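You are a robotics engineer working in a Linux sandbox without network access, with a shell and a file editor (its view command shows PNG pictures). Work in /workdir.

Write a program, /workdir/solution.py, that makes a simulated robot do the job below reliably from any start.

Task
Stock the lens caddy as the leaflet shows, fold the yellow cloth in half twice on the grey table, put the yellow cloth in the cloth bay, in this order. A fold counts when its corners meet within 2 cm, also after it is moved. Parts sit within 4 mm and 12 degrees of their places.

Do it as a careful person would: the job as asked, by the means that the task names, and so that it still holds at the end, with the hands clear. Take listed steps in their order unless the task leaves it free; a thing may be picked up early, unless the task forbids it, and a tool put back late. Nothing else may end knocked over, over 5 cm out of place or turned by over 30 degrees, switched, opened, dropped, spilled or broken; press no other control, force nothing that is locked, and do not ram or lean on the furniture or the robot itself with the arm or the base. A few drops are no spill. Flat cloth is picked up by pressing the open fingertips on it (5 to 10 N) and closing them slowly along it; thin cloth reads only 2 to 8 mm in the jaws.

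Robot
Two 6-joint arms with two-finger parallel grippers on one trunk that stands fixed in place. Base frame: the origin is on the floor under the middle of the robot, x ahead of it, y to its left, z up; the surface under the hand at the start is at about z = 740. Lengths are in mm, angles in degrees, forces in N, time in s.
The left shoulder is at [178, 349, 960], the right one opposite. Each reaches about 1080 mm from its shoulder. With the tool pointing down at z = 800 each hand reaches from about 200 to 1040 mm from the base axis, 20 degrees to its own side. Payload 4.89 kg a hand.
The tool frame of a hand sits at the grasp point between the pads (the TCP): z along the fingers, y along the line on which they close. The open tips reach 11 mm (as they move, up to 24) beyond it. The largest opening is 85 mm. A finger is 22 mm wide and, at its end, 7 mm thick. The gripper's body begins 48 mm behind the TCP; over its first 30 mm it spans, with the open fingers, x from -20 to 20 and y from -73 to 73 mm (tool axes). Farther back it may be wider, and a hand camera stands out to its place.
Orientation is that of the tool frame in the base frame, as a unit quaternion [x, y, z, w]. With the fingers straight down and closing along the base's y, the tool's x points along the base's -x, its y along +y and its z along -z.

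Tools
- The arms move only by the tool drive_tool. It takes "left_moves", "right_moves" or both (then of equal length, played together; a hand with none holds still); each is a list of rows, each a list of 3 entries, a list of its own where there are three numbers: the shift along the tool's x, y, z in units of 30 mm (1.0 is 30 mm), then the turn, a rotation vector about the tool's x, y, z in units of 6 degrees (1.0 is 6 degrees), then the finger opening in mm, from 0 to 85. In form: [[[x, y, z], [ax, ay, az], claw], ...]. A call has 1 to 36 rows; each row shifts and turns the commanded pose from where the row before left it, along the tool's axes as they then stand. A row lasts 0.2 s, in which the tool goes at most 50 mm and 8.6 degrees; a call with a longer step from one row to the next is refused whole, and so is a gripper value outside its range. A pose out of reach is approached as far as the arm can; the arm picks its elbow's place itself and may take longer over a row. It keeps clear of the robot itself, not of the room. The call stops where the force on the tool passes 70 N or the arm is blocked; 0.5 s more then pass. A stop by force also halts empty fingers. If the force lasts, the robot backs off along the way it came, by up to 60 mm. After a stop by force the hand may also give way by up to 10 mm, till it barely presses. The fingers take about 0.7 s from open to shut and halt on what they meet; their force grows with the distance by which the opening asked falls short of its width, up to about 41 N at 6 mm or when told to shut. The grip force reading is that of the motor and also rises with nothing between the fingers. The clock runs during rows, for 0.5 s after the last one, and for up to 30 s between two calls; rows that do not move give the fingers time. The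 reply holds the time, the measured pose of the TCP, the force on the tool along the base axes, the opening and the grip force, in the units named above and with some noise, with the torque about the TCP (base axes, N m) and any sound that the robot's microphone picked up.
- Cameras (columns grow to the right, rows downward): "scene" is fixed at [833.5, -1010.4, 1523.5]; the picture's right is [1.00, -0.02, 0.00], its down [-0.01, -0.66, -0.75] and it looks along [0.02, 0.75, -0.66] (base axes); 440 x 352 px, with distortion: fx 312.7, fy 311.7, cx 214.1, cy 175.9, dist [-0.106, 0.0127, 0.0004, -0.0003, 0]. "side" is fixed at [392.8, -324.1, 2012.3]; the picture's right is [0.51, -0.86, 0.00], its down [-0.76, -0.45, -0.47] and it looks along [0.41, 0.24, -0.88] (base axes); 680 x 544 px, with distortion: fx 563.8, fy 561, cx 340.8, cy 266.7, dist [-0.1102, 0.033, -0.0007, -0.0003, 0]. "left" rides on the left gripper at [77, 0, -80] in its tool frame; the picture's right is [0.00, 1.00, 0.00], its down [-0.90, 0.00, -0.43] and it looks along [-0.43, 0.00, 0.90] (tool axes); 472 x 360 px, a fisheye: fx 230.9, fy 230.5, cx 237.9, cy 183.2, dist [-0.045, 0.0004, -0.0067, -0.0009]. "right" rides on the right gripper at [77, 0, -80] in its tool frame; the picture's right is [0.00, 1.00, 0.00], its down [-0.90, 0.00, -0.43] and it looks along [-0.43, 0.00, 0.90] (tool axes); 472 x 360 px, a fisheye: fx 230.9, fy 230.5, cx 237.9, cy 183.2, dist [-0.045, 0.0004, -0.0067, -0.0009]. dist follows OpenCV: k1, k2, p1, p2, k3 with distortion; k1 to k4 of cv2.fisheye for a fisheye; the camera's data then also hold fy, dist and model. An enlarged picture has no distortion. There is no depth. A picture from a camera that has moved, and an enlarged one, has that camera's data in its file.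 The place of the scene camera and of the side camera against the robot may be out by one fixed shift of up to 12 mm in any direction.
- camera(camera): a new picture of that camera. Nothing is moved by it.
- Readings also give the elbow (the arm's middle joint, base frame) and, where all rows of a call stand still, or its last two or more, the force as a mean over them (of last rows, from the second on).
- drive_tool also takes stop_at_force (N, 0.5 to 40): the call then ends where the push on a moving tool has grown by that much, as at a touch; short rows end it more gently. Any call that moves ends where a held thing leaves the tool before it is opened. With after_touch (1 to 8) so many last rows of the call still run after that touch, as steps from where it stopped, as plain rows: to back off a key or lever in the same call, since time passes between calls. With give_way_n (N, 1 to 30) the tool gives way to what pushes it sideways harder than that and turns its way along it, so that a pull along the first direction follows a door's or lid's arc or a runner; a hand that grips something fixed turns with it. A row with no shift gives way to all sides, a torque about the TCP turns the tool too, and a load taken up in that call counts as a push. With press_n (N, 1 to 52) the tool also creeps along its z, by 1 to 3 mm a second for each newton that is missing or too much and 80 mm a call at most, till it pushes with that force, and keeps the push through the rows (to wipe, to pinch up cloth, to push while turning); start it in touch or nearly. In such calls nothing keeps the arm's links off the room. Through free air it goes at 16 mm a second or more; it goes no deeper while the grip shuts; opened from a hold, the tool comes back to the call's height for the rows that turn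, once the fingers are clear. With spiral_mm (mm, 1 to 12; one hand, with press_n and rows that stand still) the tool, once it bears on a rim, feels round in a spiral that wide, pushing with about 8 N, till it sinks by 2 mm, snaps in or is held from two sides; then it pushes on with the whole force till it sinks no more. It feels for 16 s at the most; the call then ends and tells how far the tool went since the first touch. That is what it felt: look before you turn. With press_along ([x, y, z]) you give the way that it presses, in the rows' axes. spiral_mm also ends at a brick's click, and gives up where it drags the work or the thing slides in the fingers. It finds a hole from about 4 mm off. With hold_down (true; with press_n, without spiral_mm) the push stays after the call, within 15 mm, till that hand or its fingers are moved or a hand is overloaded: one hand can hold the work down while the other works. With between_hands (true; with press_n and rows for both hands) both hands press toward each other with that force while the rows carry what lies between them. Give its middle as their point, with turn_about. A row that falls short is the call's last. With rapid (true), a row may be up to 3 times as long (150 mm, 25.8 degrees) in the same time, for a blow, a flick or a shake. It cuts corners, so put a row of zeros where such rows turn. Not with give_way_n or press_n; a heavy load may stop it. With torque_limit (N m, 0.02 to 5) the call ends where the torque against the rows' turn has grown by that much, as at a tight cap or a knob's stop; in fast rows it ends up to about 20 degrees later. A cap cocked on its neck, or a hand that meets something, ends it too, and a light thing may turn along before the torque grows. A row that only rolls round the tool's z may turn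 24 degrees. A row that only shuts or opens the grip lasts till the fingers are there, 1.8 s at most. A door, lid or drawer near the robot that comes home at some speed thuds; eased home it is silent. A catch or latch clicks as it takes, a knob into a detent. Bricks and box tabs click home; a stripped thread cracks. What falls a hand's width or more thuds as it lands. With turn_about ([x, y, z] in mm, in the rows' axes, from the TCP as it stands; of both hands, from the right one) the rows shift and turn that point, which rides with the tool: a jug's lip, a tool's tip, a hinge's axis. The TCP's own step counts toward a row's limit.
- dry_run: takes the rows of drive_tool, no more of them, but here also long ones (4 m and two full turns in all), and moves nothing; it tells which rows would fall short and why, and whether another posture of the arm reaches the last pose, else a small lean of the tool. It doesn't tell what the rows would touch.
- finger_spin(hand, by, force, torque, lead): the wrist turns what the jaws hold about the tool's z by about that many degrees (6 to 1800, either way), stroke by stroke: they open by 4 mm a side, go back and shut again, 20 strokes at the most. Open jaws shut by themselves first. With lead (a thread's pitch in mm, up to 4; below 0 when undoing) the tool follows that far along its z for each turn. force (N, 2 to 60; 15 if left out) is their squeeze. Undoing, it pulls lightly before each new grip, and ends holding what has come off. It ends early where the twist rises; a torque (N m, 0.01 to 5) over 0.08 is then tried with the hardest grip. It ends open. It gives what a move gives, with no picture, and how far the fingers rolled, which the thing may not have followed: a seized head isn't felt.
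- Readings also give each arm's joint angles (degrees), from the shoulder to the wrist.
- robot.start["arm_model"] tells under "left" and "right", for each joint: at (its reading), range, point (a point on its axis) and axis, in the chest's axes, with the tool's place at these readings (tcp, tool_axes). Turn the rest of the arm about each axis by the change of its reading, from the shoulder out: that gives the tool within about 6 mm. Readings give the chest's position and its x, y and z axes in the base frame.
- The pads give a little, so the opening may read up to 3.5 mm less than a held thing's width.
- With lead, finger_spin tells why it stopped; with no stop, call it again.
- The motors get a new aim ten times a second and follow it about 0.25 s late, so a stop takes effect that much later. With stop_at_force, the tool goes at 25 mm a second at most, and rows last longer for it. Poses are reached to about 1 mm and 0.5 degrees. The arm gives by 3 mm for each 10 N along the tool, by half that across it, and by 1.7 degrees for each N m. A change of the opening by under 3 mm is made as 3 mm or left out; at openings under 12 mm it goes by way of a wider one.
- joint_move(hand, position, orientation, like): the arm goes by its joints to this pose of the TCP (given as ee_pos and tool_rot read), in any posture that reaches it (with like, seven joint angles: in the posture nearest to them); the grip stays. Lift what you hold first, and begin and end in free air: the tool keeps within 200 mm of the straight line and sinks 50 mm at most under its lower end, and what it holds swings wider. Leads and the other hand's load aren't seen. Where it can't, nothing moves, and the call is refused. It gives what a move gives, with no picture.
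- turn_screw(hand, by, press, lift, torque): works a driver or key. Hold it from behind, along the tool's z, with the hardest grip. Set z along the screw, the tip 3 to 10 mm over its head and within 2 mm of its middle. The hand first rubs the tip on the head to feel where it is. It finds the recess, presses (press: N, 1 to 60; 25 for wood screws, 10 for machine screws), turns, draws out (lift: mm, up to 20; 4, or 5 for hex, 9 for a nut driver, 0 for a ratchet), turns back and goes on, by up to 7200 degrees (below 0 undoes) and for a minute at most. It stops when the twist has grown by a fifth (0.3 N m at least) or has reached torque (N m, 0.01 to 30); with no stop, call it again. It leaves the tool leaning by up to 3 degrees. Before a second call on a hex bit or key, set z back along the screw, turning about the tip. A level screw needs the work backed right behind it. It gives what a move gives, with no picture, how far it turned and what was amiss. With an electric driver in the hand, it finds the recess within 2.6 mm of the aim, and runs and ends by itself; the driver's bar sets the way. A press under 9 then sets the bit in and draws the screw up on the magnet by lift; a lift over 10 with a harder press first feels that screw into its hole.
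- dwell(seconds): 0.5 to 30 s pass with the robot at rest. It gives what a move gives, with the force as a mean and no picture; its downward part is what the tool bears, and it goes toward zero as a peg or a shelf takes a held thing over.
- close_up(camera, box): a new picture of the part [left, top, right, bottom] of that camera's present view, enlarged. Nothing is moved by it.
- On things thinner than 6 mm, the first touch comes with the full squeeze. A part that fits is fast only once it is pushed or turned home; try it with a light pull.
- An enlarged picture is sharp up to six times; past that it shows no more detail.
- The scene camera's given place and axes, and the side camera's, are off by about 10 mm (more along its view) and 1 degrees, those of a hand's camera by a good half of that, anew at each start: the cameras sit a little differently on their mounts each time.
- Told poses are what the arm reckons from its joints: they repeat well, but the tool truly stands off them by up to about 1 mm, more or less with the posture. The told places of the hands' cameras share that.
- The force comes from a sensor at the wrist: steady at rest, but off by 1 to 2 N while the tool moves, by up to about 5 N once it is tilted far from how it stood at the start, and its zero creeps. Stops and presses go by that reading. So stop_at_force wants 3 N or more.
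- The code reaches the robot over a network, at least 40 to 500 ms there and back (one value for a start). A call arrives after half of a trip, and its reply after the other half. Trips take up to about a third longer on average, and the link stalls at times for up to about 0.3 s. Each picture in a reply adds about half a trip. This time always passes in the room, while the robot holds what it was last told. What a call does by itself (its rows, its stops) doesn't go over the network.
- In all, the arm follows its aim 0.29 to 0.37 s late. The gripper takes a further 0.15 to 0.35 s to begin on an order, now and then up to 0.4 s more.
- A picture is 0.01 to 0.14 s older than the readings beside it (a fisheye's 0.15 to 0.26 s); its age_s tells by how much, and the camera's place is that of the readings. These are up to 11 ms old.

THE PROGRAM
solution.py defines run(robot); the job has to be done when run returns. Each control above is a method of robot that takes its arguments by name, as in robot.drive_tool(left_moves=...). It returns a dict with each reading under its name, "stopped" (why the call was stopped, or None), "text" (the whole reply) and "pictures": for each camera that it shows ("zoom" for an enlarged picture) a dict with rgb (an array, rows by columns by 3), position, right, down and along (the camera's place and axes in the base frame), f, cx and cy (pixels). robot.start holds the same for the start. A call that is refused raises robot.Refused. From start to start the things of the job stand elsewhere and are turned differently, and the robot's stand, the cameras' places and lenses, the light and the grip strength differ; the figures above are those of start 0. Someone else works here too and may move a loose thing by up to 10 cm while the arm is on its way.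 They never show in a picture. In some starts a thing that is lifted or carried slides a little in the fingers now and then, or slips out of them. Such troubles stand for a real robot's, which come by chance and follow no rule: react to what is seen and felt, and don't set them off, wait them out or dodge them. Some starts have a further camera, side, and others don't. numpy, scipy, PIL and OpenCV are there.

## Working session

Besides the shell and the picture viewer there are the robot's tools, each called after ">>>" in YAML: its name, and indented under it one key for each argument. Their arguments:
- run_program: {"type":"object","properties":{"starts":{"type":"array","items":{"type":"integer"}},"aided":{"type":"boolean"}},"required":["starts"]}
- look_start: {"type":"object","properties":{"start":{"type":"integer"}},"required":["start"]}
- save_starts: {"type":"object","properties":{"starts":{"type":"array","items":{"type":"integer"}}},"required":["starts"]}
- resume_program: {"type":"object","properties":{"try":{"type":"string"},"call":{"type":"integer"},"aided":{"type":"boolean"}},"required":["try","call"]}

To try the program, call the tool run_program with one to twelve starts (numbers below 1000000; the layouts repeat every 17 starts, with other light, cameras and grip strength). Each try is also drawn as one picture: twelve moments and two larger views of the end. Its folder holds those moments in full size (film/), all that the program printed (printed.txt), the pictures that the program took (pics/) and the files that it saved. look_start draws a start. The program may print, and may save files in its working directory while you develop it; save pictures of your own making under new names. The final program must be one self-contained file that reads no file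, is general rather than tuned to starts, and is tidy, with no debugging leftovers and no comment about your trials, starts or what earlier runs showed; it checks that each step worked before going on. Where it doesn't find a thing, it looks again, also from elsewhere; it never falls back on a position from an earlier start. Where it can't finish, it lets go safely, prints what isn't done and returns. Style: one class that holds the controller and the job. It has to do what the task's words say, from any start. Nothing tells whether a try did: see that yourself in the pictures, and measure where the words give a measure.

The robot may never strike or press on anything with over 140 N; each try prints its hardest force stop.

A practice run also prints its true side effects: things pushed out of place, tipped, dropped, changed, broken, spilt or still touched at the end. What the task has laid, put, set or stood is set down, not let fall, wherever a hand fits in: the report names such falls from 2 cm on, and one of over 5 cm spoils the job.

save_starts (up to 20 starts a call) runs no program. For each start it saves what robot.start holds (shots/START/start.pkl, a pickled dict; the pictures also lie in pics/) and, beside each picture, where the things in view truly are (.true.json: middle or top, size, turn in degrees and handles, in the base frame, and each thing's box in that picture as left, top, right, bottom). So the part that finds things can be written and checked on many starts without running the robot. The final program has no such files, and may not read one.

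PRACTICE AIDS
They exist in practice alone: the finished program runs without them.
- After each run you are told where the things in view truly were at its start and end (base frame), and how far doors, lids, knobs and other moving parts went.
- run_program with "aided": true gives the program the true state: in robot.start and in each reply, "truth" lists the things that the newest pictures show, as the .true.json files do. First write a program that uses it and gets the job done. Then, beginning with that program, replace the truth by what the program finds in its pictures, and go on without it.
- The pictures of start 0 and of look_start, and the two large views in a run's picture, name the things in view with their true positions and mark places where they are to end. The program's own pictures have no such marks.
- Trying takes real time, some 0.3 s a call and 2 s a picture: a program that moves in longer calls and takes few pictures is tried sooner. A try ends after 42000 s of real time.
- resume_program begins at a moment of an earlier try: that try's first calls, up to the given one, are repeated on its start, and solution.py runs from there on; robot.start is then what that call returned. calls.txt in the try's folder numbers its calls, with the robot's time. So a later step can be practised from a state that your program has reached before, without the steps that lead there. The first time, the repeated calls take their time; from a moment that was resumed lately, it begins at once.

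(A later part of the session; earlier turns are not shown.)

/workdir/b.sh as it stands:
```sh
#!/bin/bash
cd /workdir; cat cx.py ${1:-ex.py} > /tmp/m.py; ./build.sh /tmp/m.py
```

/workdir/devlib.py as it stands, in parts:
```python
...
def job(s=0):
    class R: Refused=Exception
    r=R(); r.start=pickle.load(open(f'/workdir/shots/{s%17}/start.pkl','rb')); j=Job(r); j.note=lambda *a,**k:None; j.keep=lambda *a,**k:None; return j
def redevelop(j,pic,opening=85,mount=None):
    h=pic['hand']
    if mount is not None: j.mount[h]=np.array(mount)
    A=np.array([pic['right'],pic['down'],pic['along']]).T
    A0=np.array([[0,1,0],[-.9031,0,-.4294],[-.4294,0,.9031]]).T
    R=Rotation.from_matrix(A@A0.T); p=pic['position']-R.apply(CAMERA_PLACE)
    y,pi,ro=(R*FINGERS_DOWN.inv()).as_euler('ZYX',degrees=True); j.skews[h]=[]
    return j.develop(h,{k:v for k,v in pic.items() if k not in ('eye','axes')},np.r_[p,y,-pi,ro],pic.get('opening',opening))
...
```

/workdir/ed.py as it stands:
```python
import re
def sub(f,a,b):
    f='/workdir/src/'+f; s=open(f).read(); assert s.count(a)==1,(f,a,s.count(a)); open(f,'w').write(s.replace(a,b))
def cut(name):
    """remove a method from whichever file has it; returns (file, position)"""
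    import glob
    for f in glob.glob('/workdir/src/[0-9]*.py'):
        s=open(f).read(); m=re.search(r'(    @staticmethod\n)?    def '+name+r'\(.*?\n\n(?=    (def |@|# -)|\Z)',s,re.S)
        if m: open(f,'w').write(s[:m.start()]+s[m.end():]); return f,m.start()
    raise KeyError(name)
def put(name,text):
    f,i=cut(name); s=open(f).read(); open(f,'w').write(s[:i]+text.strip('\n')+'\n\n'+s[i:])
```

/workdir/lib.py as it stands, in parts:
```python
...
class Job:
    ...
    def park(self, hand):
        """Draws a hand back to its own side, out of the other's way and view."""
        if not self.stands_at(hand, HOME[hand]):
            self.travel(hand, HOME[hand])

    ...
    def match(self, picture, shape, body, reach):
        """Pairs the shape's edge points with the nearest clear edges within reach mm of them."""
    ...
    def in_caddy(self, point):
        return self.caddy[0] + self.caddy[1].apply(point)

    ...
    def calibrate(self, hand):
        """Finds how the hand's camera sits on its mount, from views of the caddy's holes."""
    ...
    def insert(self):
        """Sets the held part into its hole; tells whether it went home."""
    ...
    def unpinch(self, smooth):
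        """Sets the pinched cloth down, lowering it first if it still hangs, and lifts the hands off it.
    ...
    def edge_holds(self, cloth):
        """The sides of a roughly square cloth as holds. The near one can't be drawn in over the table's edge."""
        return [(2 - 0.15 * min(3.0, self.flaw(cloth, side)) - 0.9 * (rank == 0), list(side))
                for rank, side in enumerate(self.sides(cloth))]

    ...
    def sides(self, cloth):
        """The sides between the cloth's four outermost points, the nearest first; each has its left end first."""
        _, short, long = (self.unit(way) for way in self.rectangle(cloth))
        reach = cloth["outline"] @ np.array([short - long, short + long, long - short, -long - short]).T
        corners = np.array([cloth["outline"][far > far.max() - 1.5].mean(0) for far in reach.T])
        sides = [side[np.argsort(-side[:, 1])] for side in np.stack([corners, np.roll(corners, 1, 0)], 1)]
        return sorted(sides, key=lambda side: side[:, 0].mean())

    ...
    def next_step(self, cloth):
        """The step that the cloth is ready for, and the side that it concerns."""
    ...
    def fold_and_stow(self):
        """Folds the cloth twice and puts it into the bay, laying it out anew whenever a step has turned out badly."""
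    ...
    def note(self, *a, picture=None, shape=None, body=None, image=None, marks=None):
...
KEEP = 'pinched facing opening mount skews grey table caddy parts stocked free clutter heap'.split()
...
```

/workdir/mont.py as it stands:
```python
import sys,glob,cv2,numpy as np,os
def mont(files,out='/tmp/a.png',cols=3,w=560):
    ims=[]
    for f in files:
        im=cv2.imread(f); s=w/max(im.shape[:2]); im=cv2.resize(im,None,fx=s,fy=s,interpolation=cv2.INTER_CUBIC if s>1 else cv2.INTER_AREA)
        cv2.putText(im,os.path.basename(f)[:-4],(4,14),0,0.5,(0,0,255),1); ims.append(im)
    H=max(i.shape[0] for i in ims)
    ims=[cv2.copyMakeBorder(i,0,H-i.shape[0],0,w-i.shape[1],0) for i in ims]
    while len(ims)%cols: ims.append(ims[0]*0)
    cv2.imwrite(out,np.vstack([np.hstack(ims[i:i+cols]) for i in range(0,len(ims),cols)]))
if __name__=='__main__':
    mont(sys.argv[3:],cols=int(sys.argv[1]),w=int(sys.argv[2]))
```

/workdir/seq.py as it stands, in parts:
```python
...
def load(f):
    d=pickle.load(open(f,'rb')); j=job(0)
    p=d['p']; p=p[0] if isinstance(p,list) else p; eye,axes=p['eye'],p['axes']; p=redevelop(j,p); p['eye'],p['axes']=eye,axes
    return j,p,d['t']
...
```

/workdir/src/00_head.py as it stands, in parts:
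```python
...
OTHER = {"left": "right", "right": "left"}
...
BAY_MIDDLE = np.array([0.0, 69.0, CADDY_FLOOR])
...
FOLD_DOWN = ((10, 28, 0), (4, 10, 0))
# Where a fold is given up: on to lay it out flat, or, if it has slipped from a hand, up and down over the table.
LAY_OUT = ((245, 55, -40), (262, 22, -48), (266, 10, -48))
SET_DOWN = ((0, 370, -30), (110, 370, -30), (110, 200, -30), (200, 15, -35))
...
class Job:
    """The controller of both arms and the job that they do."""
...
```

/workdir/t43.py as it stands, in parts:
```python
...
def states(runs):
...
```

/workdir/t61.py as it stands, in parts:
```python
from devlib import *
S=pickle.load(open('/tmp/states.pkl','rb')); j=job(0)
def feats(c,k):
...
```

```bash
cd /workdir && cat > /tmp/p.py <<'E'
import sys; sys.path.insert(0,'/workdir')
from ed import *
sub('00_head.py','LAY_OUT = ((245, 55, -40), (262, 22, -48), (266, 10, -48))','LAY_OUT = ((70, 250, -35), (-25, 270, -35), (-30, 125, -35), (40, 50, -35), (205, 24, -40), (228, 10, -45))')
sub('00_head.py',"# Where a fold is given up: on to lay it out flat, or,","# Where a fold is given up: over the edge again to lay it out flat, or,")
E
python3 /tmp/p.py; cat > e19.py <<'E'
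def main(s):
    import time
    t0 = time.time(); rng = np.random.default_rng(s.S)
    Job.dev_late = lambda s: time.time() - t0 > 4200
    Job.dev_splay = 0.15; Job.dev_aside = (15., 30.)[s.S % 2]
    def step(s, step):
        Job.dev_shots = ('risen', 'shut', 'hang', 'placed', 'drawn', 'wall') if s.folds else ()
        s.steps = s.steps[-8:]
        if step.__name__ in ('fold', 'stow'): s.save()
    Job.dev_step = step
    KEEP.extend('folds open_heading leaflet'.split())
    s.dev_setup()
    for h in ('left', 'right'): s.park(OTHER[h]); s.calibrate(h)
    s.find_things = lambda: None
    for _ in range(5):
        try: s.fold_and_stow(); s.note('DONE'); s.pairs('DONE'); s.shot('done', s.in_caddy(BAY_MIDDLE), 300); break
        except Job.Unfinished as e: s.note('UNFINISHED', e)
        except Exception:
            import traceback; s.note('CRASH', traceback.format_exc())
            if s.pinched: s.unpinch(False)
            if s.clamped: break
        if s.dev_late(): break
    s.note('END')
E
./b.sh e19.py && (python3 mock2.py q 0 2 4 12 > /tmp/m0.txt 2>&1 & python3 mock2.py q 3 7 9 11 > /tmp/m1.txt 2>&1; wait); cat /tmp/m0.txt /tmp/m1.txt | sed 's/  */ /g; s/, /,/g' | cut -c1-150
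cat > t65.py <<'E'
from devlib import *
S=pickle.load(open('/tmp/states.pkl','rb')); j=job(0); j.table=np.array([[450.,-600],[940,500]]); j.dev_side=lambda *a:None
from collections import Counter
C=Counter()
for n,c in enumerate(S):
    if n and np.abs(c['q']-S[n-1]['q']).max()<4: continue
    st,*side=j.next_step(c)
    if side:
        d=np.linalg.norm(c['q'][None,:,:2]-side[0][:,None],axis=-1).min(1).max(); C[st.__name__,bool(d<8),bool((side[0]==j.sides(c)[0]).all())]+=1
    else: C['shake',c['area']>.72]+=1; j.edge_holds(c)
print(C)
for f in (1,2):
    j.folds=f; print(j.next_step(S[0])[0].__name__)
E
python3 t65.py
```

```text
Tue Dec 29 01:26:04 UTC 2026
0|[ 602 -640]|cpu 6 sim 258|offer -260 w[99 99 99]|giveup w[95 7 0]|turn -260 w[99 99 99]|fold1 c0 [-90,0,42] w[99 83 0]|offer -259 w[99 89 99]|fold2 
2|[ 502 -740]|cpu 6 sim 285|offer -200 w[99 99 99]|giveup w[99 2 0]|turn -199 w[99 77 23]|fold1 c4 [-90,0,42] w[78 99 0]|offer -199 w[99 99 31]|fold2 
4|[ 402 -690]|cpu 6 sim 287|offer -100 w[99 99 99]|giveup w[57 35 -3]|turn -99 w[61 99 99]|fold1 c4 [-90,0,42] w[57 99 -3]|offer -79 w[58 99 19]|fold2
12|[ 552 -790]|cpu 6 sim 254|offer -260 w[99 99 99]|giveup w[99 7 -2]|turn -260 w[99 99 99]|fold1 c0 [-90,0,42] w[99 83 -1]|offer -259 w[99 99 55]|fol
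3|[ 552 -640]|cpu 6 sim 258|offer -260 w[99 99 99]|giveup w[99 7 -2]|turn -260 w[99 99 99]|fold1 c0 [-90,0,42] w[99 83 -1]|offer -259 w[99 89 55]|fold
7|[ 402 -790]|cpu 6 sim 287|offer -140 w[99 99 99]|giveup w[42 -4 -2]|turn -139 w[53 84 84]|fold1 c19 [-96,8,38] w[55 62 -2]|offer -79 w[54 79 23]|fol
9|[ 452 -790]|cpu 6 sim 285|offer -220 w[99 99 99]|giveup w[41 1 -1]|turn -219 w[44 69 42]|fold1 c31 [-97,7,42] w[49 60 -1]|offer -159 w[46 70 32]|fol
11|[ 502 -740]|cpu 6 sim 283|offer -240 w[99 99 99]|giveup w[58 3 0]|turn -239 w[61 77 0]|fold1 c8 [-90,0,42] w[58 99 0]|offer -239 w[57 97 35]|fold2 
Counter({('offer', True, True): 96, ('shake', np.False_): 47, ('offer', True, False): 40, ('shake', np.True_): 17, ('fold', True, True): 4, ('offer', False, False): 1, ('fold', False, True): 1, ('offer', False, True): 1})
shake_out
shake_out
```

```bash
cd /workdir && sed -n '1,/STOCKED/p' runs/043_start46/log.txt | cut -c7- | sed 's/, /,/g; s/\.0\([],]\)/\1/g; s/  */ /g' | grep -n -iE "brush|again|stop|LOST|caddy" | tail -48 | cut -c1-210
```

```text
112: 370.2 c214 n058 fit lens brush 0.16 0.21 [736.2,-321.8,740]
113: 375.3 c216 n059 fit lens brush 0.09 0.08 [730.4,-330.4,740]
114: 378.9 c218 n060 fit lens brush 0.26 0.23 [825.5,-335.9,740]
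115: 382.8 c220 n061 fit lens brush 0.15 0.20 [819.8,-350.1,740]
116: 388.7 c222 n062 fit lens brush 0.18 0.21 [812.1,-329,740]
118: 388.7 c222 fallen? lens brush 0.31 [747,-367.1,749.1] [0.5,0.9,0]
119: 405.5 c228 n063 fallen lens brush 0.11 [756.6,-350.6,745.9] [-0.1,0.7,0.7]
120: 405.5 c228 n064 fallen lens brush 0.11 [756.6,-350.6,745.9] [-0.1,0.7,0.7]
121: 405.5 c228 n065 fallen lens brush 0.11 [756.6,-350.6,745.9] [-0.1,0.7,0.7]
122: 405.5 c228 fallen? lens brush 0.30 [809.1,-325.9,749.1] [0.8,-0.6,0]
123: 426.5 c234 n066 fallen lens brush 0.07 [831,-374.3,735.3] [-0.4,0.6,0.7]
124: 426.5 c234 n067 fallen lens brush 0.07 [831,-374.3,735.3] [-0.4,0.6,0.7]
125: 426.5 c234 n068 fallen lens brush 0.07 [831,-374.3,735.3] [-0.4,0.6,0.7]
126: 426.5 c234 fallen? lens brush 0.26 [708,-296,749.1] [1,0,0]
127: 446.2 c240 n069 fallen lens brush 0.08 [716.8,-296.3,744] [0.8,0.3,0.5]
128: 446.2 c240 n070 fallen lens brush 0.08 [716.8,-296.3,744] [0.8,0.3,0.5]
129: 446.2 c240 n071 fallen lens brush 0.08 [716.8,-296.3,744] [0.8,0.3,0.5]
130: 446.2 c240 fallen? lens brush 0.23 [750,-180,816] [0,0,-1]
131: 466.5 c246 n072 fallen lens brush 0.08 [755,-174.4,764.8] [-0.2,-0.9,-0.2]
132: 466.5 c246 n073 fallen lens brush 0.08 [755,-174.4,764.8] [-0.2,-0.9,-0.2]
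133: 466.5 c246 n074 fallen lens brush 0.08 [755,-174.4,764.8] [-0.2,-0.9,-0.2]
134: 466.5 c247 n075 again lens brush
135: 491.3 c259 spot caddy 1.05
136: 494.4 c261 n076 caddy 0.80 [827.5,33,740] -145.66
138: 494.4 c261 spot lens brush [(0.2,[824,-342,740]),(0.19,[770,-192,740]),(0.19,[723,-312,740])]
139: 498.4 c263 n077 fit lens brush 0.26 0.24 [824.7,-335.9,740]
140: 502.3 c265 n078 fit lens brush 0.16 0.19 [813.2,-348.6,740]
141: 508.2 c267 n079 fit lens brush 0.19 0.21 [812.1,-329.2,740]
143: 508.2 c267 fallen? lens brush 0.31 [747,-367.1,749.1] [0.5,0.9,0]
144: 524.9 c273 n080 fallen lens brush 0.11 [757.5,-351.8,744.6] [-0.2,0.7,0.7]
145: 524.9 c273 n081 fallen lens brush 0.11 [757.5,-351.8,744.6] [-0.2,0.7,0.7]
146: 524.9 c273 n082 fallen lens brush 0.11 [757.5,-351.8,744.6] [-0.2,0.7,0.7]
147: 524.9 c273 fallen? lens brush 0.29 [809.1,-325.9,749.1] [0.8,-0.6,0]
148: 546.2 c279 n083 fallen lens brush 0.09 [831.7,-374.4,734.4] [-0.4,0.6,0.7]
149: 546.2 c279 n084 fallen lens brush 0.09 [831.7,-374.4,734.4] [-0.4,0.6,0.7]
150: 546.2 c279 n085 fallen lens brush 0.09 [831.7,-374.4,734.4] [-0.4,0.6,0.7]
151: 546.2 c279 fallen? lens brush 0.25 [708,-296,749.1] [1,0,0]
152: 566.7 c285 n086 fallen lens brush 0.09 [716.7,-296.2,744.3] [0.8,0.3,0.5]
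153: 566.7 c285 n087 fallen lens brush 0.09 [716.7,-296.2,744.3] [0.8,0.3,0.5]
154: 566.7 c285 n088 fallen lens brush 0.09 [716.7,-296.2,744.3] [0.8,0.3,0.5]
155: 566.7 c285 fallen? lens brush 0.23 [745.1,-173.9,749.1] [0.8,-0.6,0]
156: 587.3 c291 n089 fallen lens brush 0.06 [752.3,-183.6,763.2] [-0.3,-1,-0.1]
157: 587.3 c291 n090 fallen lens brush 0.06 [752.3,-183.6,763.2] [-0.3,-1,-0.1]
158: 587.3 c291 n091 fallen lens brush 0.06 [752.3,-183.6,763.2] [-0.3,-1,-0.1]
166: 617.5 c304 n096 caddy 0.97 [827.6,32.8,740] -145.82
169: 622.5 c306 n098 caddy 0.95 [828.6,33.2,740] -145.74
172: 624.5 c308 n100 caddy 0.93 [828.9,33.5,740] -145.76
173: 631.2 c312 stop stopped in row 15 (left hand): the force on the tool changed by as much as was asked; the commanded pose now l
```

```bash
cd /workdir && sed -n '1,/STOCKED/p' runs/043_start38/log.txt | cut -c7- | sed 's/, /,/g; s/\.0\([],]\)/\1/g; s/  */ /g' | grep -n -iE "spare|again|stop|LOST|moved" | head -48 | cut -c1-210
```

```text
1: 0.0 c0 cwd /workdir/runs/043_start38 False ['stopped','text','time_s','left_ee_pos','left_tool_rot','left_force','left_moment','left_gripper_width']
5: 76.1 c41 spot spare lens [(0.61,[491,16,740]),(0.2,[638,185,744]),(0.2,[575,247,744])]
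14: 137.0 c63 n002 fit spare lens 0.77 0.92 [492.2,17.4,740]
15: 137.0 c64 plan spare lens 9.00 [492.2,17.4,786.3,-29.9,0,0] 70.00
16: 141.2 c66 n003 fit spare lens 0.76 0.85 [492.5,17.3,740]
17: 145.8 c68 n004 fit spare lens 0.01 0.00 [484.5,11.3,740]
18: 147.6 c70 n005 again spare lens
22: 171.4 c84 spot spare lens [(0.54,[502,113,740]),(0.21,[641,185,744]),(0.2,[575,247,744])]
30: 181.5 c88 n008 fit spare lens 0.74 0.91 [501.9,116.5,740]
31: 181.5 c89 plan spare lens 9.00 [501.9,116.5,786.3,-20,0,0] 70.00
32: 185.7 c91 n009 fit spare lens 0.58 0.87 [502.6,116.3,740]
33: 190.3 c93 n010 fit spare lens 0.69 0.90 [503.1,116.1,740]
34: 195.7 c95 grip spare lens 51.20 17.50 [0.1,-0.1,1.1]
35: 202.6 c99 n011 held spare lens 0.82 0.67 [-2.4,0,5.1] 0 51.20
36: 202.6 c99 HELD spare lens true-prior [0.5,0.5,-0.2] true-fit [-0.6,2.7,4.8] tilt true 0 prior 0.34 fit 0.34
38: 207.9 c101 n013 held spare lens 0.82 0.75 [-0.3,-0,0.2] 0 51.20
39: 207.9 c101 HELD spare lens true-prior [-0.8,2.8,5.3] true-fit [-0.9,3.1,5.6] tilt true 0 prior 0.44 fit 0.44
41: 210.5 c103 n015 held spare lens 0.78 0.72 [-0.1,0,0] 0 51.20
42: 210.5 c103 HELD spare lens true-prior [-0.9,3.1,5.4] true-fit [-0.9,3.1,5.4] tilt true 0 prior 0.23 fit 0.23
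44: 217.2 c107 stop stopped in row 10 (left hand): the force on the tool changed by as much as was asked; the commanded pose now l
45: 217.2 c107 insert spare lens [0.8,-0.3,12,0.4,0.2,-0.3] [0.1,-0.3,-1.6]
46: 225.2 c111 n017 seated spare lens 0.19 0.45 [-1.5,0.1,5] 7.30
47: 229.8 c113 n018 seated spare lens 0.18 0.49 [-0.8,-3.6,5.6] 1.41
48: 236.7 c115 n019 seated spare lens 0.34 0.49 [1.4,-1.2,0] 6.77
49: 236.7 c116 n020 again spare lens
53: 262.7 c130 spot spare lens [(0.45,[645,252,762]),(0.38,[648,256,744]),(0.35,[650,256,762])]
54: 265.9 c132 n022 fit spare lens 0.34 0.41 [643.3,254.7,762]
55: 269.8 c134 n023 fit spare lens 0.53 0.44 [640.9,243,762]
56: 275.0 c136 n024 fit spare lens 0.49 0.53 [647.5,259.7,762]
57: 278.8 c138 n025 fit spare lens 0.53 0.49 [652.3,252.4,744]
58: 282.7 c140 n026 fit spare lens 0.60 0.49 [654.6,256.8,744]
59: 288.1 c142 n027 fit spare lens 0.50 0.48 [651.7,251.9,744]
60: 292.0 c144 n028 fit spare lens 0.35 0.44 [645.3,258.1,762]
61: 295.8 c146 n029 fit spare lens 0.54 0.46 [641.4,242.9,762]
62: 301.2 c148 n030 fit spare lens 0.47 0.42 [646.5,260,762]
63: 304.8 c150 n031 fit spare lens 0.06 0.28 [583.4,141.4,744]
64: 308.6 c152 n032 fit spare lens 0.06 0.23 [559.4,136.8,744]
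65: 314.1 c154 n033 fit spare lens 0.22 0.29 [571.8,149.4,744]
73: 317.6 c156 fallen? spare lens 0.46 [646,252,762] [0,0,1]
74: 336.1 c162 n035 fallen spare lens 0.32 [648.2,268.2,754.2] [0.1,-0.5,0.9]
75: 336.1 c162 n036 fallen spare lens 0.32 [648.2,268.2,754.2] [0.1,-0.5,0.9]
76: 336.1 c162 n037 fallen spare lens 0.32 [648.2,268.2,754.2] [0.1,-0.5,0.9]
77: 336.1 c162 fallen plan spare lens 9.00 [652.7,248,793.1,-77.3,-20,0] 74.00
78: 352.0 c165 grip spare lens 53.10 24.60 [-0.2,1.4,-1.8]
79: 357.2 c169 n038 held spare lens 0.69 0.51 [-4.7,-0,0.7] 0 53.10
80: 357.2 c169 HELD spare lens true-prior [0.6,-3.4,0.4] true-fit [-0.4,0.7,2.7] tilt true 25 prior 30.41 fit 30.41
81: 363.2 c171 n039 held spare lens 0.78 0.51 [0.8,0,-1] 0 53.10
82: 363.2 c171 HELD spare lens true-prior [-1.1,-1,2.7] true-fit [-0.1,-0.8,1.8] tilt true 8 prior 0.19 fit 0.19
```

```bash
cd /workdir && sed -n '1,/STOCKED/p' runs/043_start46/log.txt | cut -c7- | sed 's/, /,/g; s/\.0\([],]\)/\1/g; s/  */ /g' | sed -n '1,111p' | grep -iE "brush|again|stop|LOST|moved" | cut -c1-230; echo; for d in runs/04[23]_start*; do sed -n '1,/STOCKED/p' $d/log.txt | grep -E "HELD" | awk -v d=${d#runs/} '{print d, $0}'; done | sed 's/ [0-9]* *[0-9.]* c[0-9]* *HELD//; s/tilt true/tt/' > /tmp/held.txt; wc -l /tmp/held.txt; python3 - <<'E'
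import re,numpy as np,collections
D=collections.defaultdict(list)
for l in open('/tmp/held.txt'):
    m=re.match(r'(\S+)\s+(.*) true-prior (\S+) true-fit (\S+) tt (\S+) prior (\S+) fit (\S+)',l)
    a,b=np.array(eval(m[3])),np.array(eval(m[4])); D[m[2]].append((m[1],a,b,m[5],m[6],m[7]))
for n,v in D.items():
    print(n,len(v),'fit xy',np.percentile([np.hypot(*x[2][:2]) for x in v],[50,90,100]).round(1),'z',np.percentile([x[2][2] for x in v],[0,10,50,90,100]).round(1))
    for x in v:
        if np.hypot(*x[2][:2])>2 or abs(x[2][2])>3 or np.abs(x[1]).max()>3: print('    ',*x)
E
```

```text
 0.0 c0 cwd /workdir/runs/043_start46 False ['stopped','text','time_s','left_ee_pos','left_tool_rot','left_force','left_moment','left_gripper_width']
 70.3 c43 spot lens brush [(0.59,[698,275,740]),(0.21,[766,-273,740]),(0.21,[727,-320,740])]
 150.7 c82 stop stopped in row 15 (left hand): the force on the tool changed by as much as was asked; the commanded pose now l
 191.3 c106 stop stopped in row 17 (left hand): the force on the tool changed by as much as was asked; the commanded pose now l
 232.3 c129 stop stopped in row 16 (left hand): the force on the tool changed by as much as was asked; the commanded pose now l
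 272.8 c152 stop stopped in row 16 (left hand): the force on the tool changed by as much as was asked; the commanded pose now l
 312.0 c176 stop stopped in row 16 (left hand): the force on the tool changed by as much as was asked; the commanded pose now l
 321.9 c182 n052 fit lens brush 0.70 0.91 [700,275.8,740]
 321.9 c183 plan lens brush 9.00 [700,275.8,791.8,-0.9,0,0] 36.00
 324.9 c185 n053 fit lens brush 0.65 0.94 [699.7,276,740]
 327.6 c187 n054 fit lens brush 0.64 0.97 [700,276.2,740]
 333.6 c189 grip lens brush 18.00 19.50 [0.3,0.1,1.5]
 338.5 c192 stop stopped in row 6 (left hand): the held thing left the tool; the commanded pose is now the measured one
 339.6 c193 LOST lens brush 11.50 [725.5,165.8,970.3,11.7,0.1,0.3]
 342.8 c196 n055 again lens brush
 362.5 c210 spot lens brush [(0.2,[726,-320,740]),(0.2,[824,-343,740]),(0.19,[770,-192,740])]
 366.5 c212 n057 fit lens brush 0.17 0.19 [720.3,-310.2,740]

261 /tmp/held.txt
spare lens 38 fit xy [1.  3.  3.9] z [-1.7 -0.8  0.1  4.7  5.6]
     043_start38 [ 0.5  0.5 -0.2] [-0.6  2.7  4.8] 0 0.34 0.34
     043_start38 [-0.8  2.8  5.3] [-0.9  3.1  5.6] 0 0.44 0.44
     043_start38 [-0.9  3.1  5.4] [-0.9  3.1  5.4] 0 0.23 0.23
     043_start38 [ 0.6 -3.4  0.4] [-0.4  0.7  2.7] 25 30.41 30.41
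     043_start44 [-0.1  0.9 -0.2] [-0.8  2.4  4. ] 0 0.06 0.06
     043_start44 [-0.7  2.8  4.4] [ 0.1  1.  -0.6] 0 0.30 0.30
     043_start46 [-1.2  0.2  0.1] [-2.9 -0.3  4.9] 0 0.24 0.24
     043_start46 [-2.3 -0.4  5. ] [-0.3  0.2 -0.1] 0 0.24 0.24
     043_start47 [-0.2  0.9 -0.1] [-0.9  2.2  2.9] 0 0.14 0.14
     043_start47 [-1.4  2.2  2.4] [-2.   3.4  4.7] 1 0.47 0.47
     043_start47 [-2.1  2.6  5.1] [-1.9  2.4  4.6] 0 0.11 0.11
air blower 36 fit xy [0.7 1.3 1.5] z [-1.5 -0.9  0.2  1.2  1.9]
wipes tin 36 fit xy [0.6 1.2 1.8] z [-2.1 -0.7 -0.1  0.3  1. ]
lens fluid bottle 36 fit xy [0.8 1.2 1.5] z [-1.8 -1.  -0.5 -0.1  0.2]
     043_start41 [-0.4  1.1 -3.3] [-0.4  1.  -0.1] 0 0.11 0.11
swab tube 36 fit xy [0.7 1.3 1.8] z [-1.5 -1.  -0.3  0.2  0.7]
lens brush 41 fit xy [0.8 1.3 1.7] z [-0.9 -0.8 -0.1  0.6  1.3]
inspection torch 38 fit xy [0.8 1.3 1.6] z [-0.9 -0.4  0.1  0.9  1.2]
```

```bash
cd /workdir && python3 mont.py 4 460 runs/043_start38/n01{1,3,5,7}_*.jpg
```

```text
(no output)
```

View /tmp/a.png

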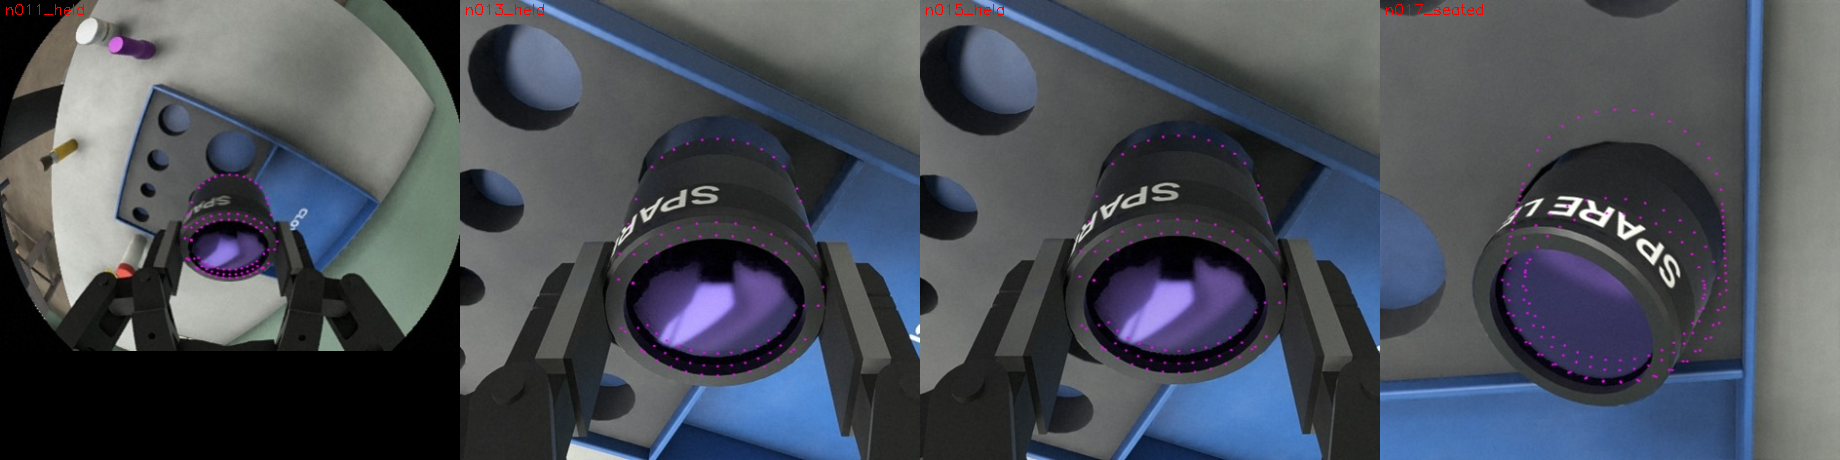

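```bash
cd /workdir && sed -n '1,/STOCKED/p' runs/043_start38/log.txt | cut -c7- | sed 's/, /,/g; s/\.0\([],]\)/\1/g; s/  */ /g' | sed -n '83,400p' | grep -iE "spare|again|stop|LOST|moved|set down" | grep -v " fit spare" | uniq -f3 | head -40| cut -c1-170; grep -H LOST runs/*/log.txt | cut -c6-140; grep -l "seated inspection torch" runs/*/log.txt | wc -l
```

```text
 367.4 c172 stop stopped in row 14 (left hand): the held thing left the tool; the commanded pose is now the measured one
 376.6 c174 LOST spare lens 46.40 [640.9,377.9,771.7,9.4,10.7,-0.2]
 381.6 c177 n040 again spare lens
 404.8 c191 spot spare lens [(0.64,[687,386,740]),(0.21,[644,185,744]),(0.21,[652,149,744])]
 466.3 c214 plan spare lens 9.00 [687,385.4,786.3,9.2,0,0] 70.00
 471.9 c218 n054 again spare lens
 495.3 c232 spot spare lens [(0.64,[687,386,740]),(0.21,[652,149,744]),(0.21,[638,188,744])]
 556.0 c255 plan spare lens 9.00 [687,385.5,786.3,9.2,0,0] 70.00
 561.9 c259 n068 again spare lens
 585.2 c273 spot spare lens [(0.63,[687,386,740]),(0.21,[644,185,744]),(0.19,[652,152,744])]
 645.5 c294 plan spare lens 9.00 [687.1,385.6,786.3,9.2,0,0] 70.00
 651.4 c298 n081 again spare lens
 674.9 c312 spot spare lens [(0.64,[687,386,740]),(0.21,[652,149,744]),(0.2,[638,185,744])]
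 737.0 c335 plan spare lens 9.00 [687,385.5,786.3,9.2,0,0] 70.00
 742.8 c339 n095 again spare lens
 766.2 c353 spot spare lens [(0.65,[686,386,740]),(0.21,[649,146,744]),(0.21,[638,185,744])]
 829.5 c376 plan spare lens 9.00 [687,385.4,786.3,9.2,0,0] 70.00
 835.3 c380 n109 again spare lens
 859.0 c394 spot spare lens [(0.64,[687,386,740]),(0.19,[652,152,744]),(0.18,[572,148,744])]
 870.8 c399 plan spare lens 9.00 [686.8,385.6,786.3,9.2,0,0] 70.00
 876.8 c403 n114 again spare lens
 900.4 c417 spot spare lens [(0.64,[686,386,740]),(0.19,[652,152,744]),(0.18,[572,148,744])]
1025.5 c458 plan spare lens 9.00 [686.8,385.6,786.3,9.2,0,0] 70.00
1072.1 c482 stop stopped in row 15 (left hand): the force on the tool changed by as much as was asked; the commanded pose now l
1119.3 c507 stop stopped in row 16 (left hand): the force on the tool changed by as much as was asked; the commanded pose now l
1169.1 c532 stop stopped in row 15 (left hand): the force on the tool changed by as much as was asked; the commanded pose now l
1217.4 c557 stop stopped in row 16 (left hand): the force on the tool changed by as much as was asked; the commanded pose now l
1225.2 c562 n177 again lens brush
1249.7 c576 spot spare lens [(0.65,[687,386,740]),(0.18,[581,138,744]),(0.18,[648,257,744])]
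1343.7 c615 stop stopped in row 15 (left hand): the force on the tool changed by as much as was asked; the commanded pose now l
1392.9 c640 stop stopped in row 16 (left hand): the force on the tool changed by as much as was asked; the commanded pose now l
042_start34/log.txt:  334  167.9 c73  LOST spare lens 46.00 [679.4,310.9,885.3,2.2,-0.2,0.1]
042_start34/log.txt:  718  335.8 c154  LOST wipes tin 25.90 [851.9,450.0,910.9,11.9,-0.1,0.4]
042_start47/log.txt:  774  347.0 c187  LOST air blower 33.30 [809.3,21.1,778.3,-19.2,11.9,0.3]
043_start34/log.txt:  520  170.1 c73  LOST spare lens 46.40 [679.8,311.3,891.7,2.1,0.5,-0.0]
043_start37/log.txt:  477  155.8 c80  LOST spare lens 43.50 [895.7,259.9,807.9,-1.7,0.1,-0.1]
043_start38/log.txt: 1158  376.6 c174  LOST spare lens 46.40 [640.9,377.9,771.7,9.4,10.7,-0.2]
043_start46/log.txt: 1142  339.6 c193  LOST lens brush 11.50 [725.5,165.8,970.3,11.7,0.1,0.3]
043_start47/log.txt:  908  265.8 c151  LOST lens fluid bottle 26.30 [702.5,98.2,971.3,-45.5,0.2,-0.3]
043_start47/log.txt: 1469  440.1 c259  LOST inspection torch 12.00 [569.9,284.5,918.1,-0.6,-0.2,0.2]
28
```

```bash
cd /workdir && cut -c7- runs/043_start38/log.txt | sed 's/, /,/g; s/\.0\([],]\)/\1/g; s/  */ /g' | awk '$1>357 && $1<473' | cut -c1-150 | grep -v "fallen [a-z]" ; python3 mont.py 3 560 runs/043_start38/n05{2,3,4}_*.jpg
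```

```text
 357.2 c169 n038 held spare lens 0.69 0.51 [-4.7,-0,0.7] 0 53.10
 357.2 c169 HELD spare lens true-prior [0.6,-3.4,0.4] true-fit [-0.4,0.7,2.7] tilt true 25 prior 30.41 fit 30.41
 363.2 c171 n039 held spare lens 0.78 0.51 [0.8,0,-1] 0 53.10
 363.2 c171 HELD spare lens true-prior [-1.1,-1,2.7] true-fit [-0.1,-0.8,1.8] tilt true 8 prior 0.19 fit 0.19
 367.4 c172 stop stopped in row 14 (left hand): the held thing left the tool; the commanded pose is now the measured one
 376.6 c174 LOST spare lens 46.40 [640.9,377.9,771.7,9.4,10.7,-0.2]
 381.6 c177 n040 again spare lens
 401.2 c189 spot caddy 1.32
 404.8 c191 n041 caddy 0.92 [702.2,202.3,740] -89.38
 404.8 c191 table [[398,-692],[890,480]]
 404.8 c191 spot spare lens [(0.64,[687,386,740]),(0.21,[644,185,744]),(0.21,[652,149,744])]
 404.8 c191 spot air blower [(0.58,[474,402,740]),(0,[648,192,744])]
 404.8 c191 spot lens fluid bottle [(0.41,[593,-21,740]),(0.06,[615,-44,740]),(0.03,[578,265,744])]
 408.7 c193 n042 fit lens fluid bottle 0.75 0.99 [595.1,-20.3,740]
 408.7 c193 spot swab tube [(0.52,[586,64,740]),(0,[578,216,744])]
 408.7 c193 spot lens brush [(0.25,[514,-176,740]),(0.25,[516,-184,740]),(0.19,[574,-134,740])]
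 412.0 c195 n043 fit lens brush 0.20 0.15 [521.2,-176.1,740]
 415.8 c197 n044 fit lens brush 0.13 0.17 [522.3,-171.3,740]
 421.2 c199 n045 fit lens brush 0.22 0.24 [512.3,-159.9,740]
 425.2 c201 n046 fit lens brush 0.18 0.19 [520,-176,740]
 429.1 c203 n047 fit lens brush 0.12 0.17 [522.8,-172,740]
 434.5 c205 n048 fit lens brush 0.18 0.12 [512.9,-169.6,740]
 434.5 c205 spot inspection torch [(0.69,[510,323,740]),(0.08,[579,133,744])]
 434.5 c205 spot wipes tin [(0.46,[454,326,740]),(0.37,[456,326,740]),(0.29,[699,-277,740])]
 434.5 c205 fallen? lens brush 0.57 [446,172,740] [0,0,1]
 466.3 c213 n052 fit spare lens 0.72 0.89 [687,385.4,740]
 466.3 c214 plan spare lens 9.00 [687,385.4,786.3,9.2,0,0] 70.00
 470.4 c216 n053 fit spare lens 0.38 0.29 [695.6,390.6,740]
 471.9 c218 n054 again spare lens
```

View /tmp/a.png

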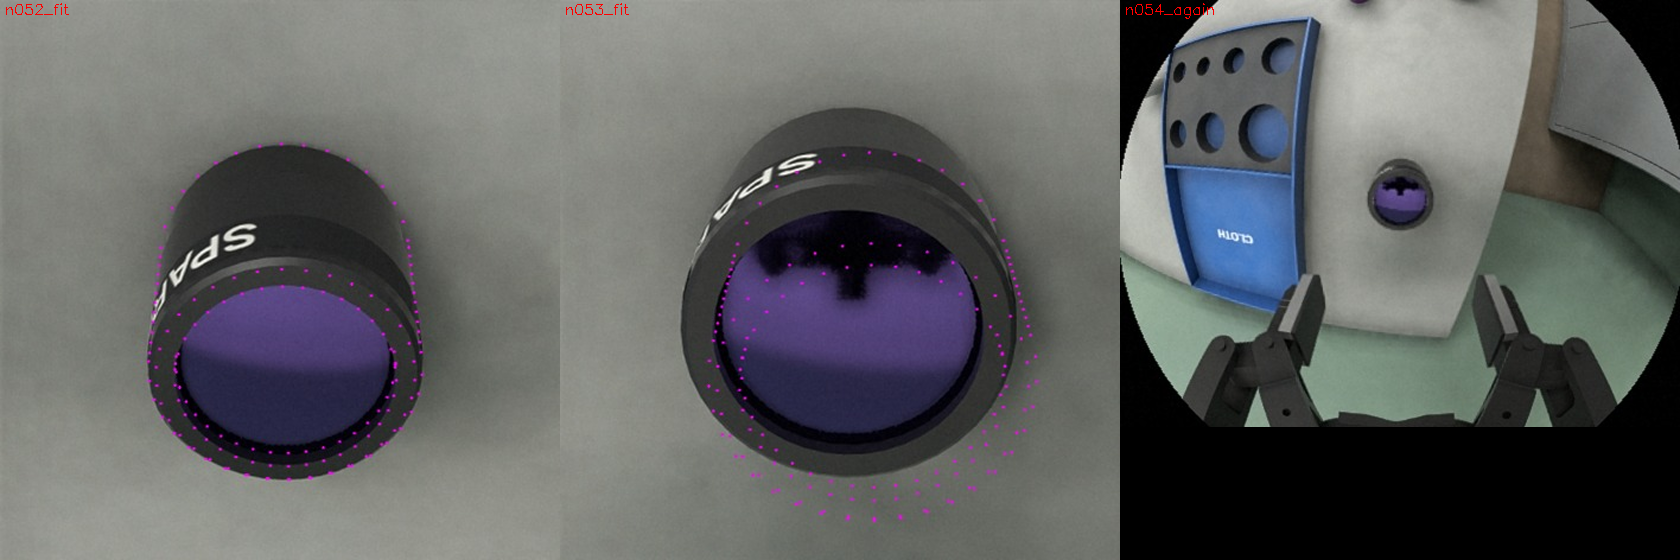

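```bash
cd /workdir && ls runs/043_start38/pics | sed -n '30,40p'; cat runs/043_start38/pics/101_*.json | head -c 900; echo; grep calibration runs/043_start38/log.txt; cat > t66.py <<'E'
from devlib import *
import json,re
from PIL import Image
def cases(name,pat='runs/04[23]_start*'):
    for d in sorted(glob.glob(pat)):
        L=open(d+'/log.txt').read(); m=re.findall(r'calibration left (\S+)',L); pitch=0; first=None
        for l in L.split('\n'):
            if ' plan '+name in l and 'fallen' not in l: first=0; pitch=eval(l.split()[-2])[4]
            if 'fallen plan' in l: first=None
            if ' held '+name in l and first is not None:
                c=int(l.split()[2][1:]); f=glob.glob(f'{d}/pics/{c:03d}_*.png')[0]; p=json.load(open(f[:-3]+'json'))
                p={k:np.array(v) if isinstance(v,list) else v for k,v in p.items()}; p['rgb']=np.array(Image.open(f).convert('RGB')); p['hand']='left'
                yield d,c,p,eval(m[0]),float(l.split()[-1]),pitch,first; first+=1
def prep(name,d,p,mount,w,pitch):
    j=job(int(d.split('start')[1])); j.dev_held=lambda *a:None; j.caddy=None; j.ground=lambda p:740.
    p=redevelop(j,p,w,mount)
    A=np.array([p['right'],p['down'],p['along']]).T; A0=np.array([[0,1,0],[-.9031,0,-.4294],[-.4294,0,.9031]]).T
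    return j,p
if __name__=='__main__':
    for k,c in enumerate(cases('spare lens')): print(c[0],c[1],c[2]['rgb'].shape,c[2].get('model'),c[4:]) if k<6 else None
    print(k)
E
python3 t66.py; grep -n "^ *10[01]\b" runs/043_start38/calls.txt | cut -c1-200; ls runs/043_start38 | grep -v "^[nk][0-9]"
```

```text
029_left.png
031_left.json
031_left.png
034_zoom.json
034_zoom.png
036_zoom.json
036_zoom.png
039_zoom.json
039_zoom.png
041_zoom.json
041_zoom.png

  233   76.1 c41  calibration left [1.5,-6.3,0.1,-0.5,0.1,0.3] 0.98 [703.0,202.6,740.0] -89.44
  383  126.8 c60  calibration right [-7.6,2.3,0.8,0.2,0.1,-0.2] 0.99 [704.0,203.3,740.0] -89.42
100:100 207.9 s drive_tool
101:101 208.2 s close_up
calls.txt
film
film.png
log.txt
pics
printed.txt
solution.pycat: 'runs/043_start38/pics/101_*.json': No such file or directory
Traceback (most recent call last):
  File "/workdir/t66.py", line 20, in <module>
    for k,c in enumerate(cases('spare lens')): print(c[0],c[1],c[2]['rgb'].shape,c[2].get('model'),c[4:]) if k<6 else None
               ~~~~~~~~~^^^^^^^^^^^^^^^^^^^^^
  File "/workdir/t66.py", line 11, in cases
    c=int(l.split()[2][1:]); f=glob.glob(f'{d}/pics/{c:03d}_*.png')[0]; p=json.load(open(f[:-3]+'json'))
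                               ~~~~~~~~~~~~~~~~~~~~~~~~~~~~~~~~~~~~^^^
IndexError: list index out of range
```

```bash
cd /workdir && ls runs/043_start38/pics | grep png | sed -n '40,52p' | tr '\n' ' '; sed -n '95,104p' runs/043_start38/calls.txt; cat runs/043_start38/pics/102_*.json | tr -d ' \n' | head -c 900
```

```text
093_left.png 095_left.png 098_left.png 100_left.png 1013_right.png 1014_zoom.png 1016_zoom.png 1018_zoom.png 1022_left.png 1023_right.png 102_left.png 1040_right.png 1041_zoom.png 95 195.7 s drive_tool
96 197.0 s drive_tool
97 199.3 s drive_tool
98 202.6 s drive_tool
99 202.9 s camera
100 207.9 s drive_tool
101 208.2 s close_up
102 210.5 s drive_tool
103 210.8 s close_up
104 212.3 s drive_tool
{"position":[596.7,370.5,1136.1],"right":[-0.0042,1.0,0.0023],"down":[0.8137,0.0021,0.5813],"along":[0.5813,0.0044,-0.8137],"f":230.9,"cx":237.9,"cy":183.2,"fy":230.5,"dist":[-0.045,0.0004,-0.0067,-0.0009],"model":"fisheye","age_s":0.206}
```

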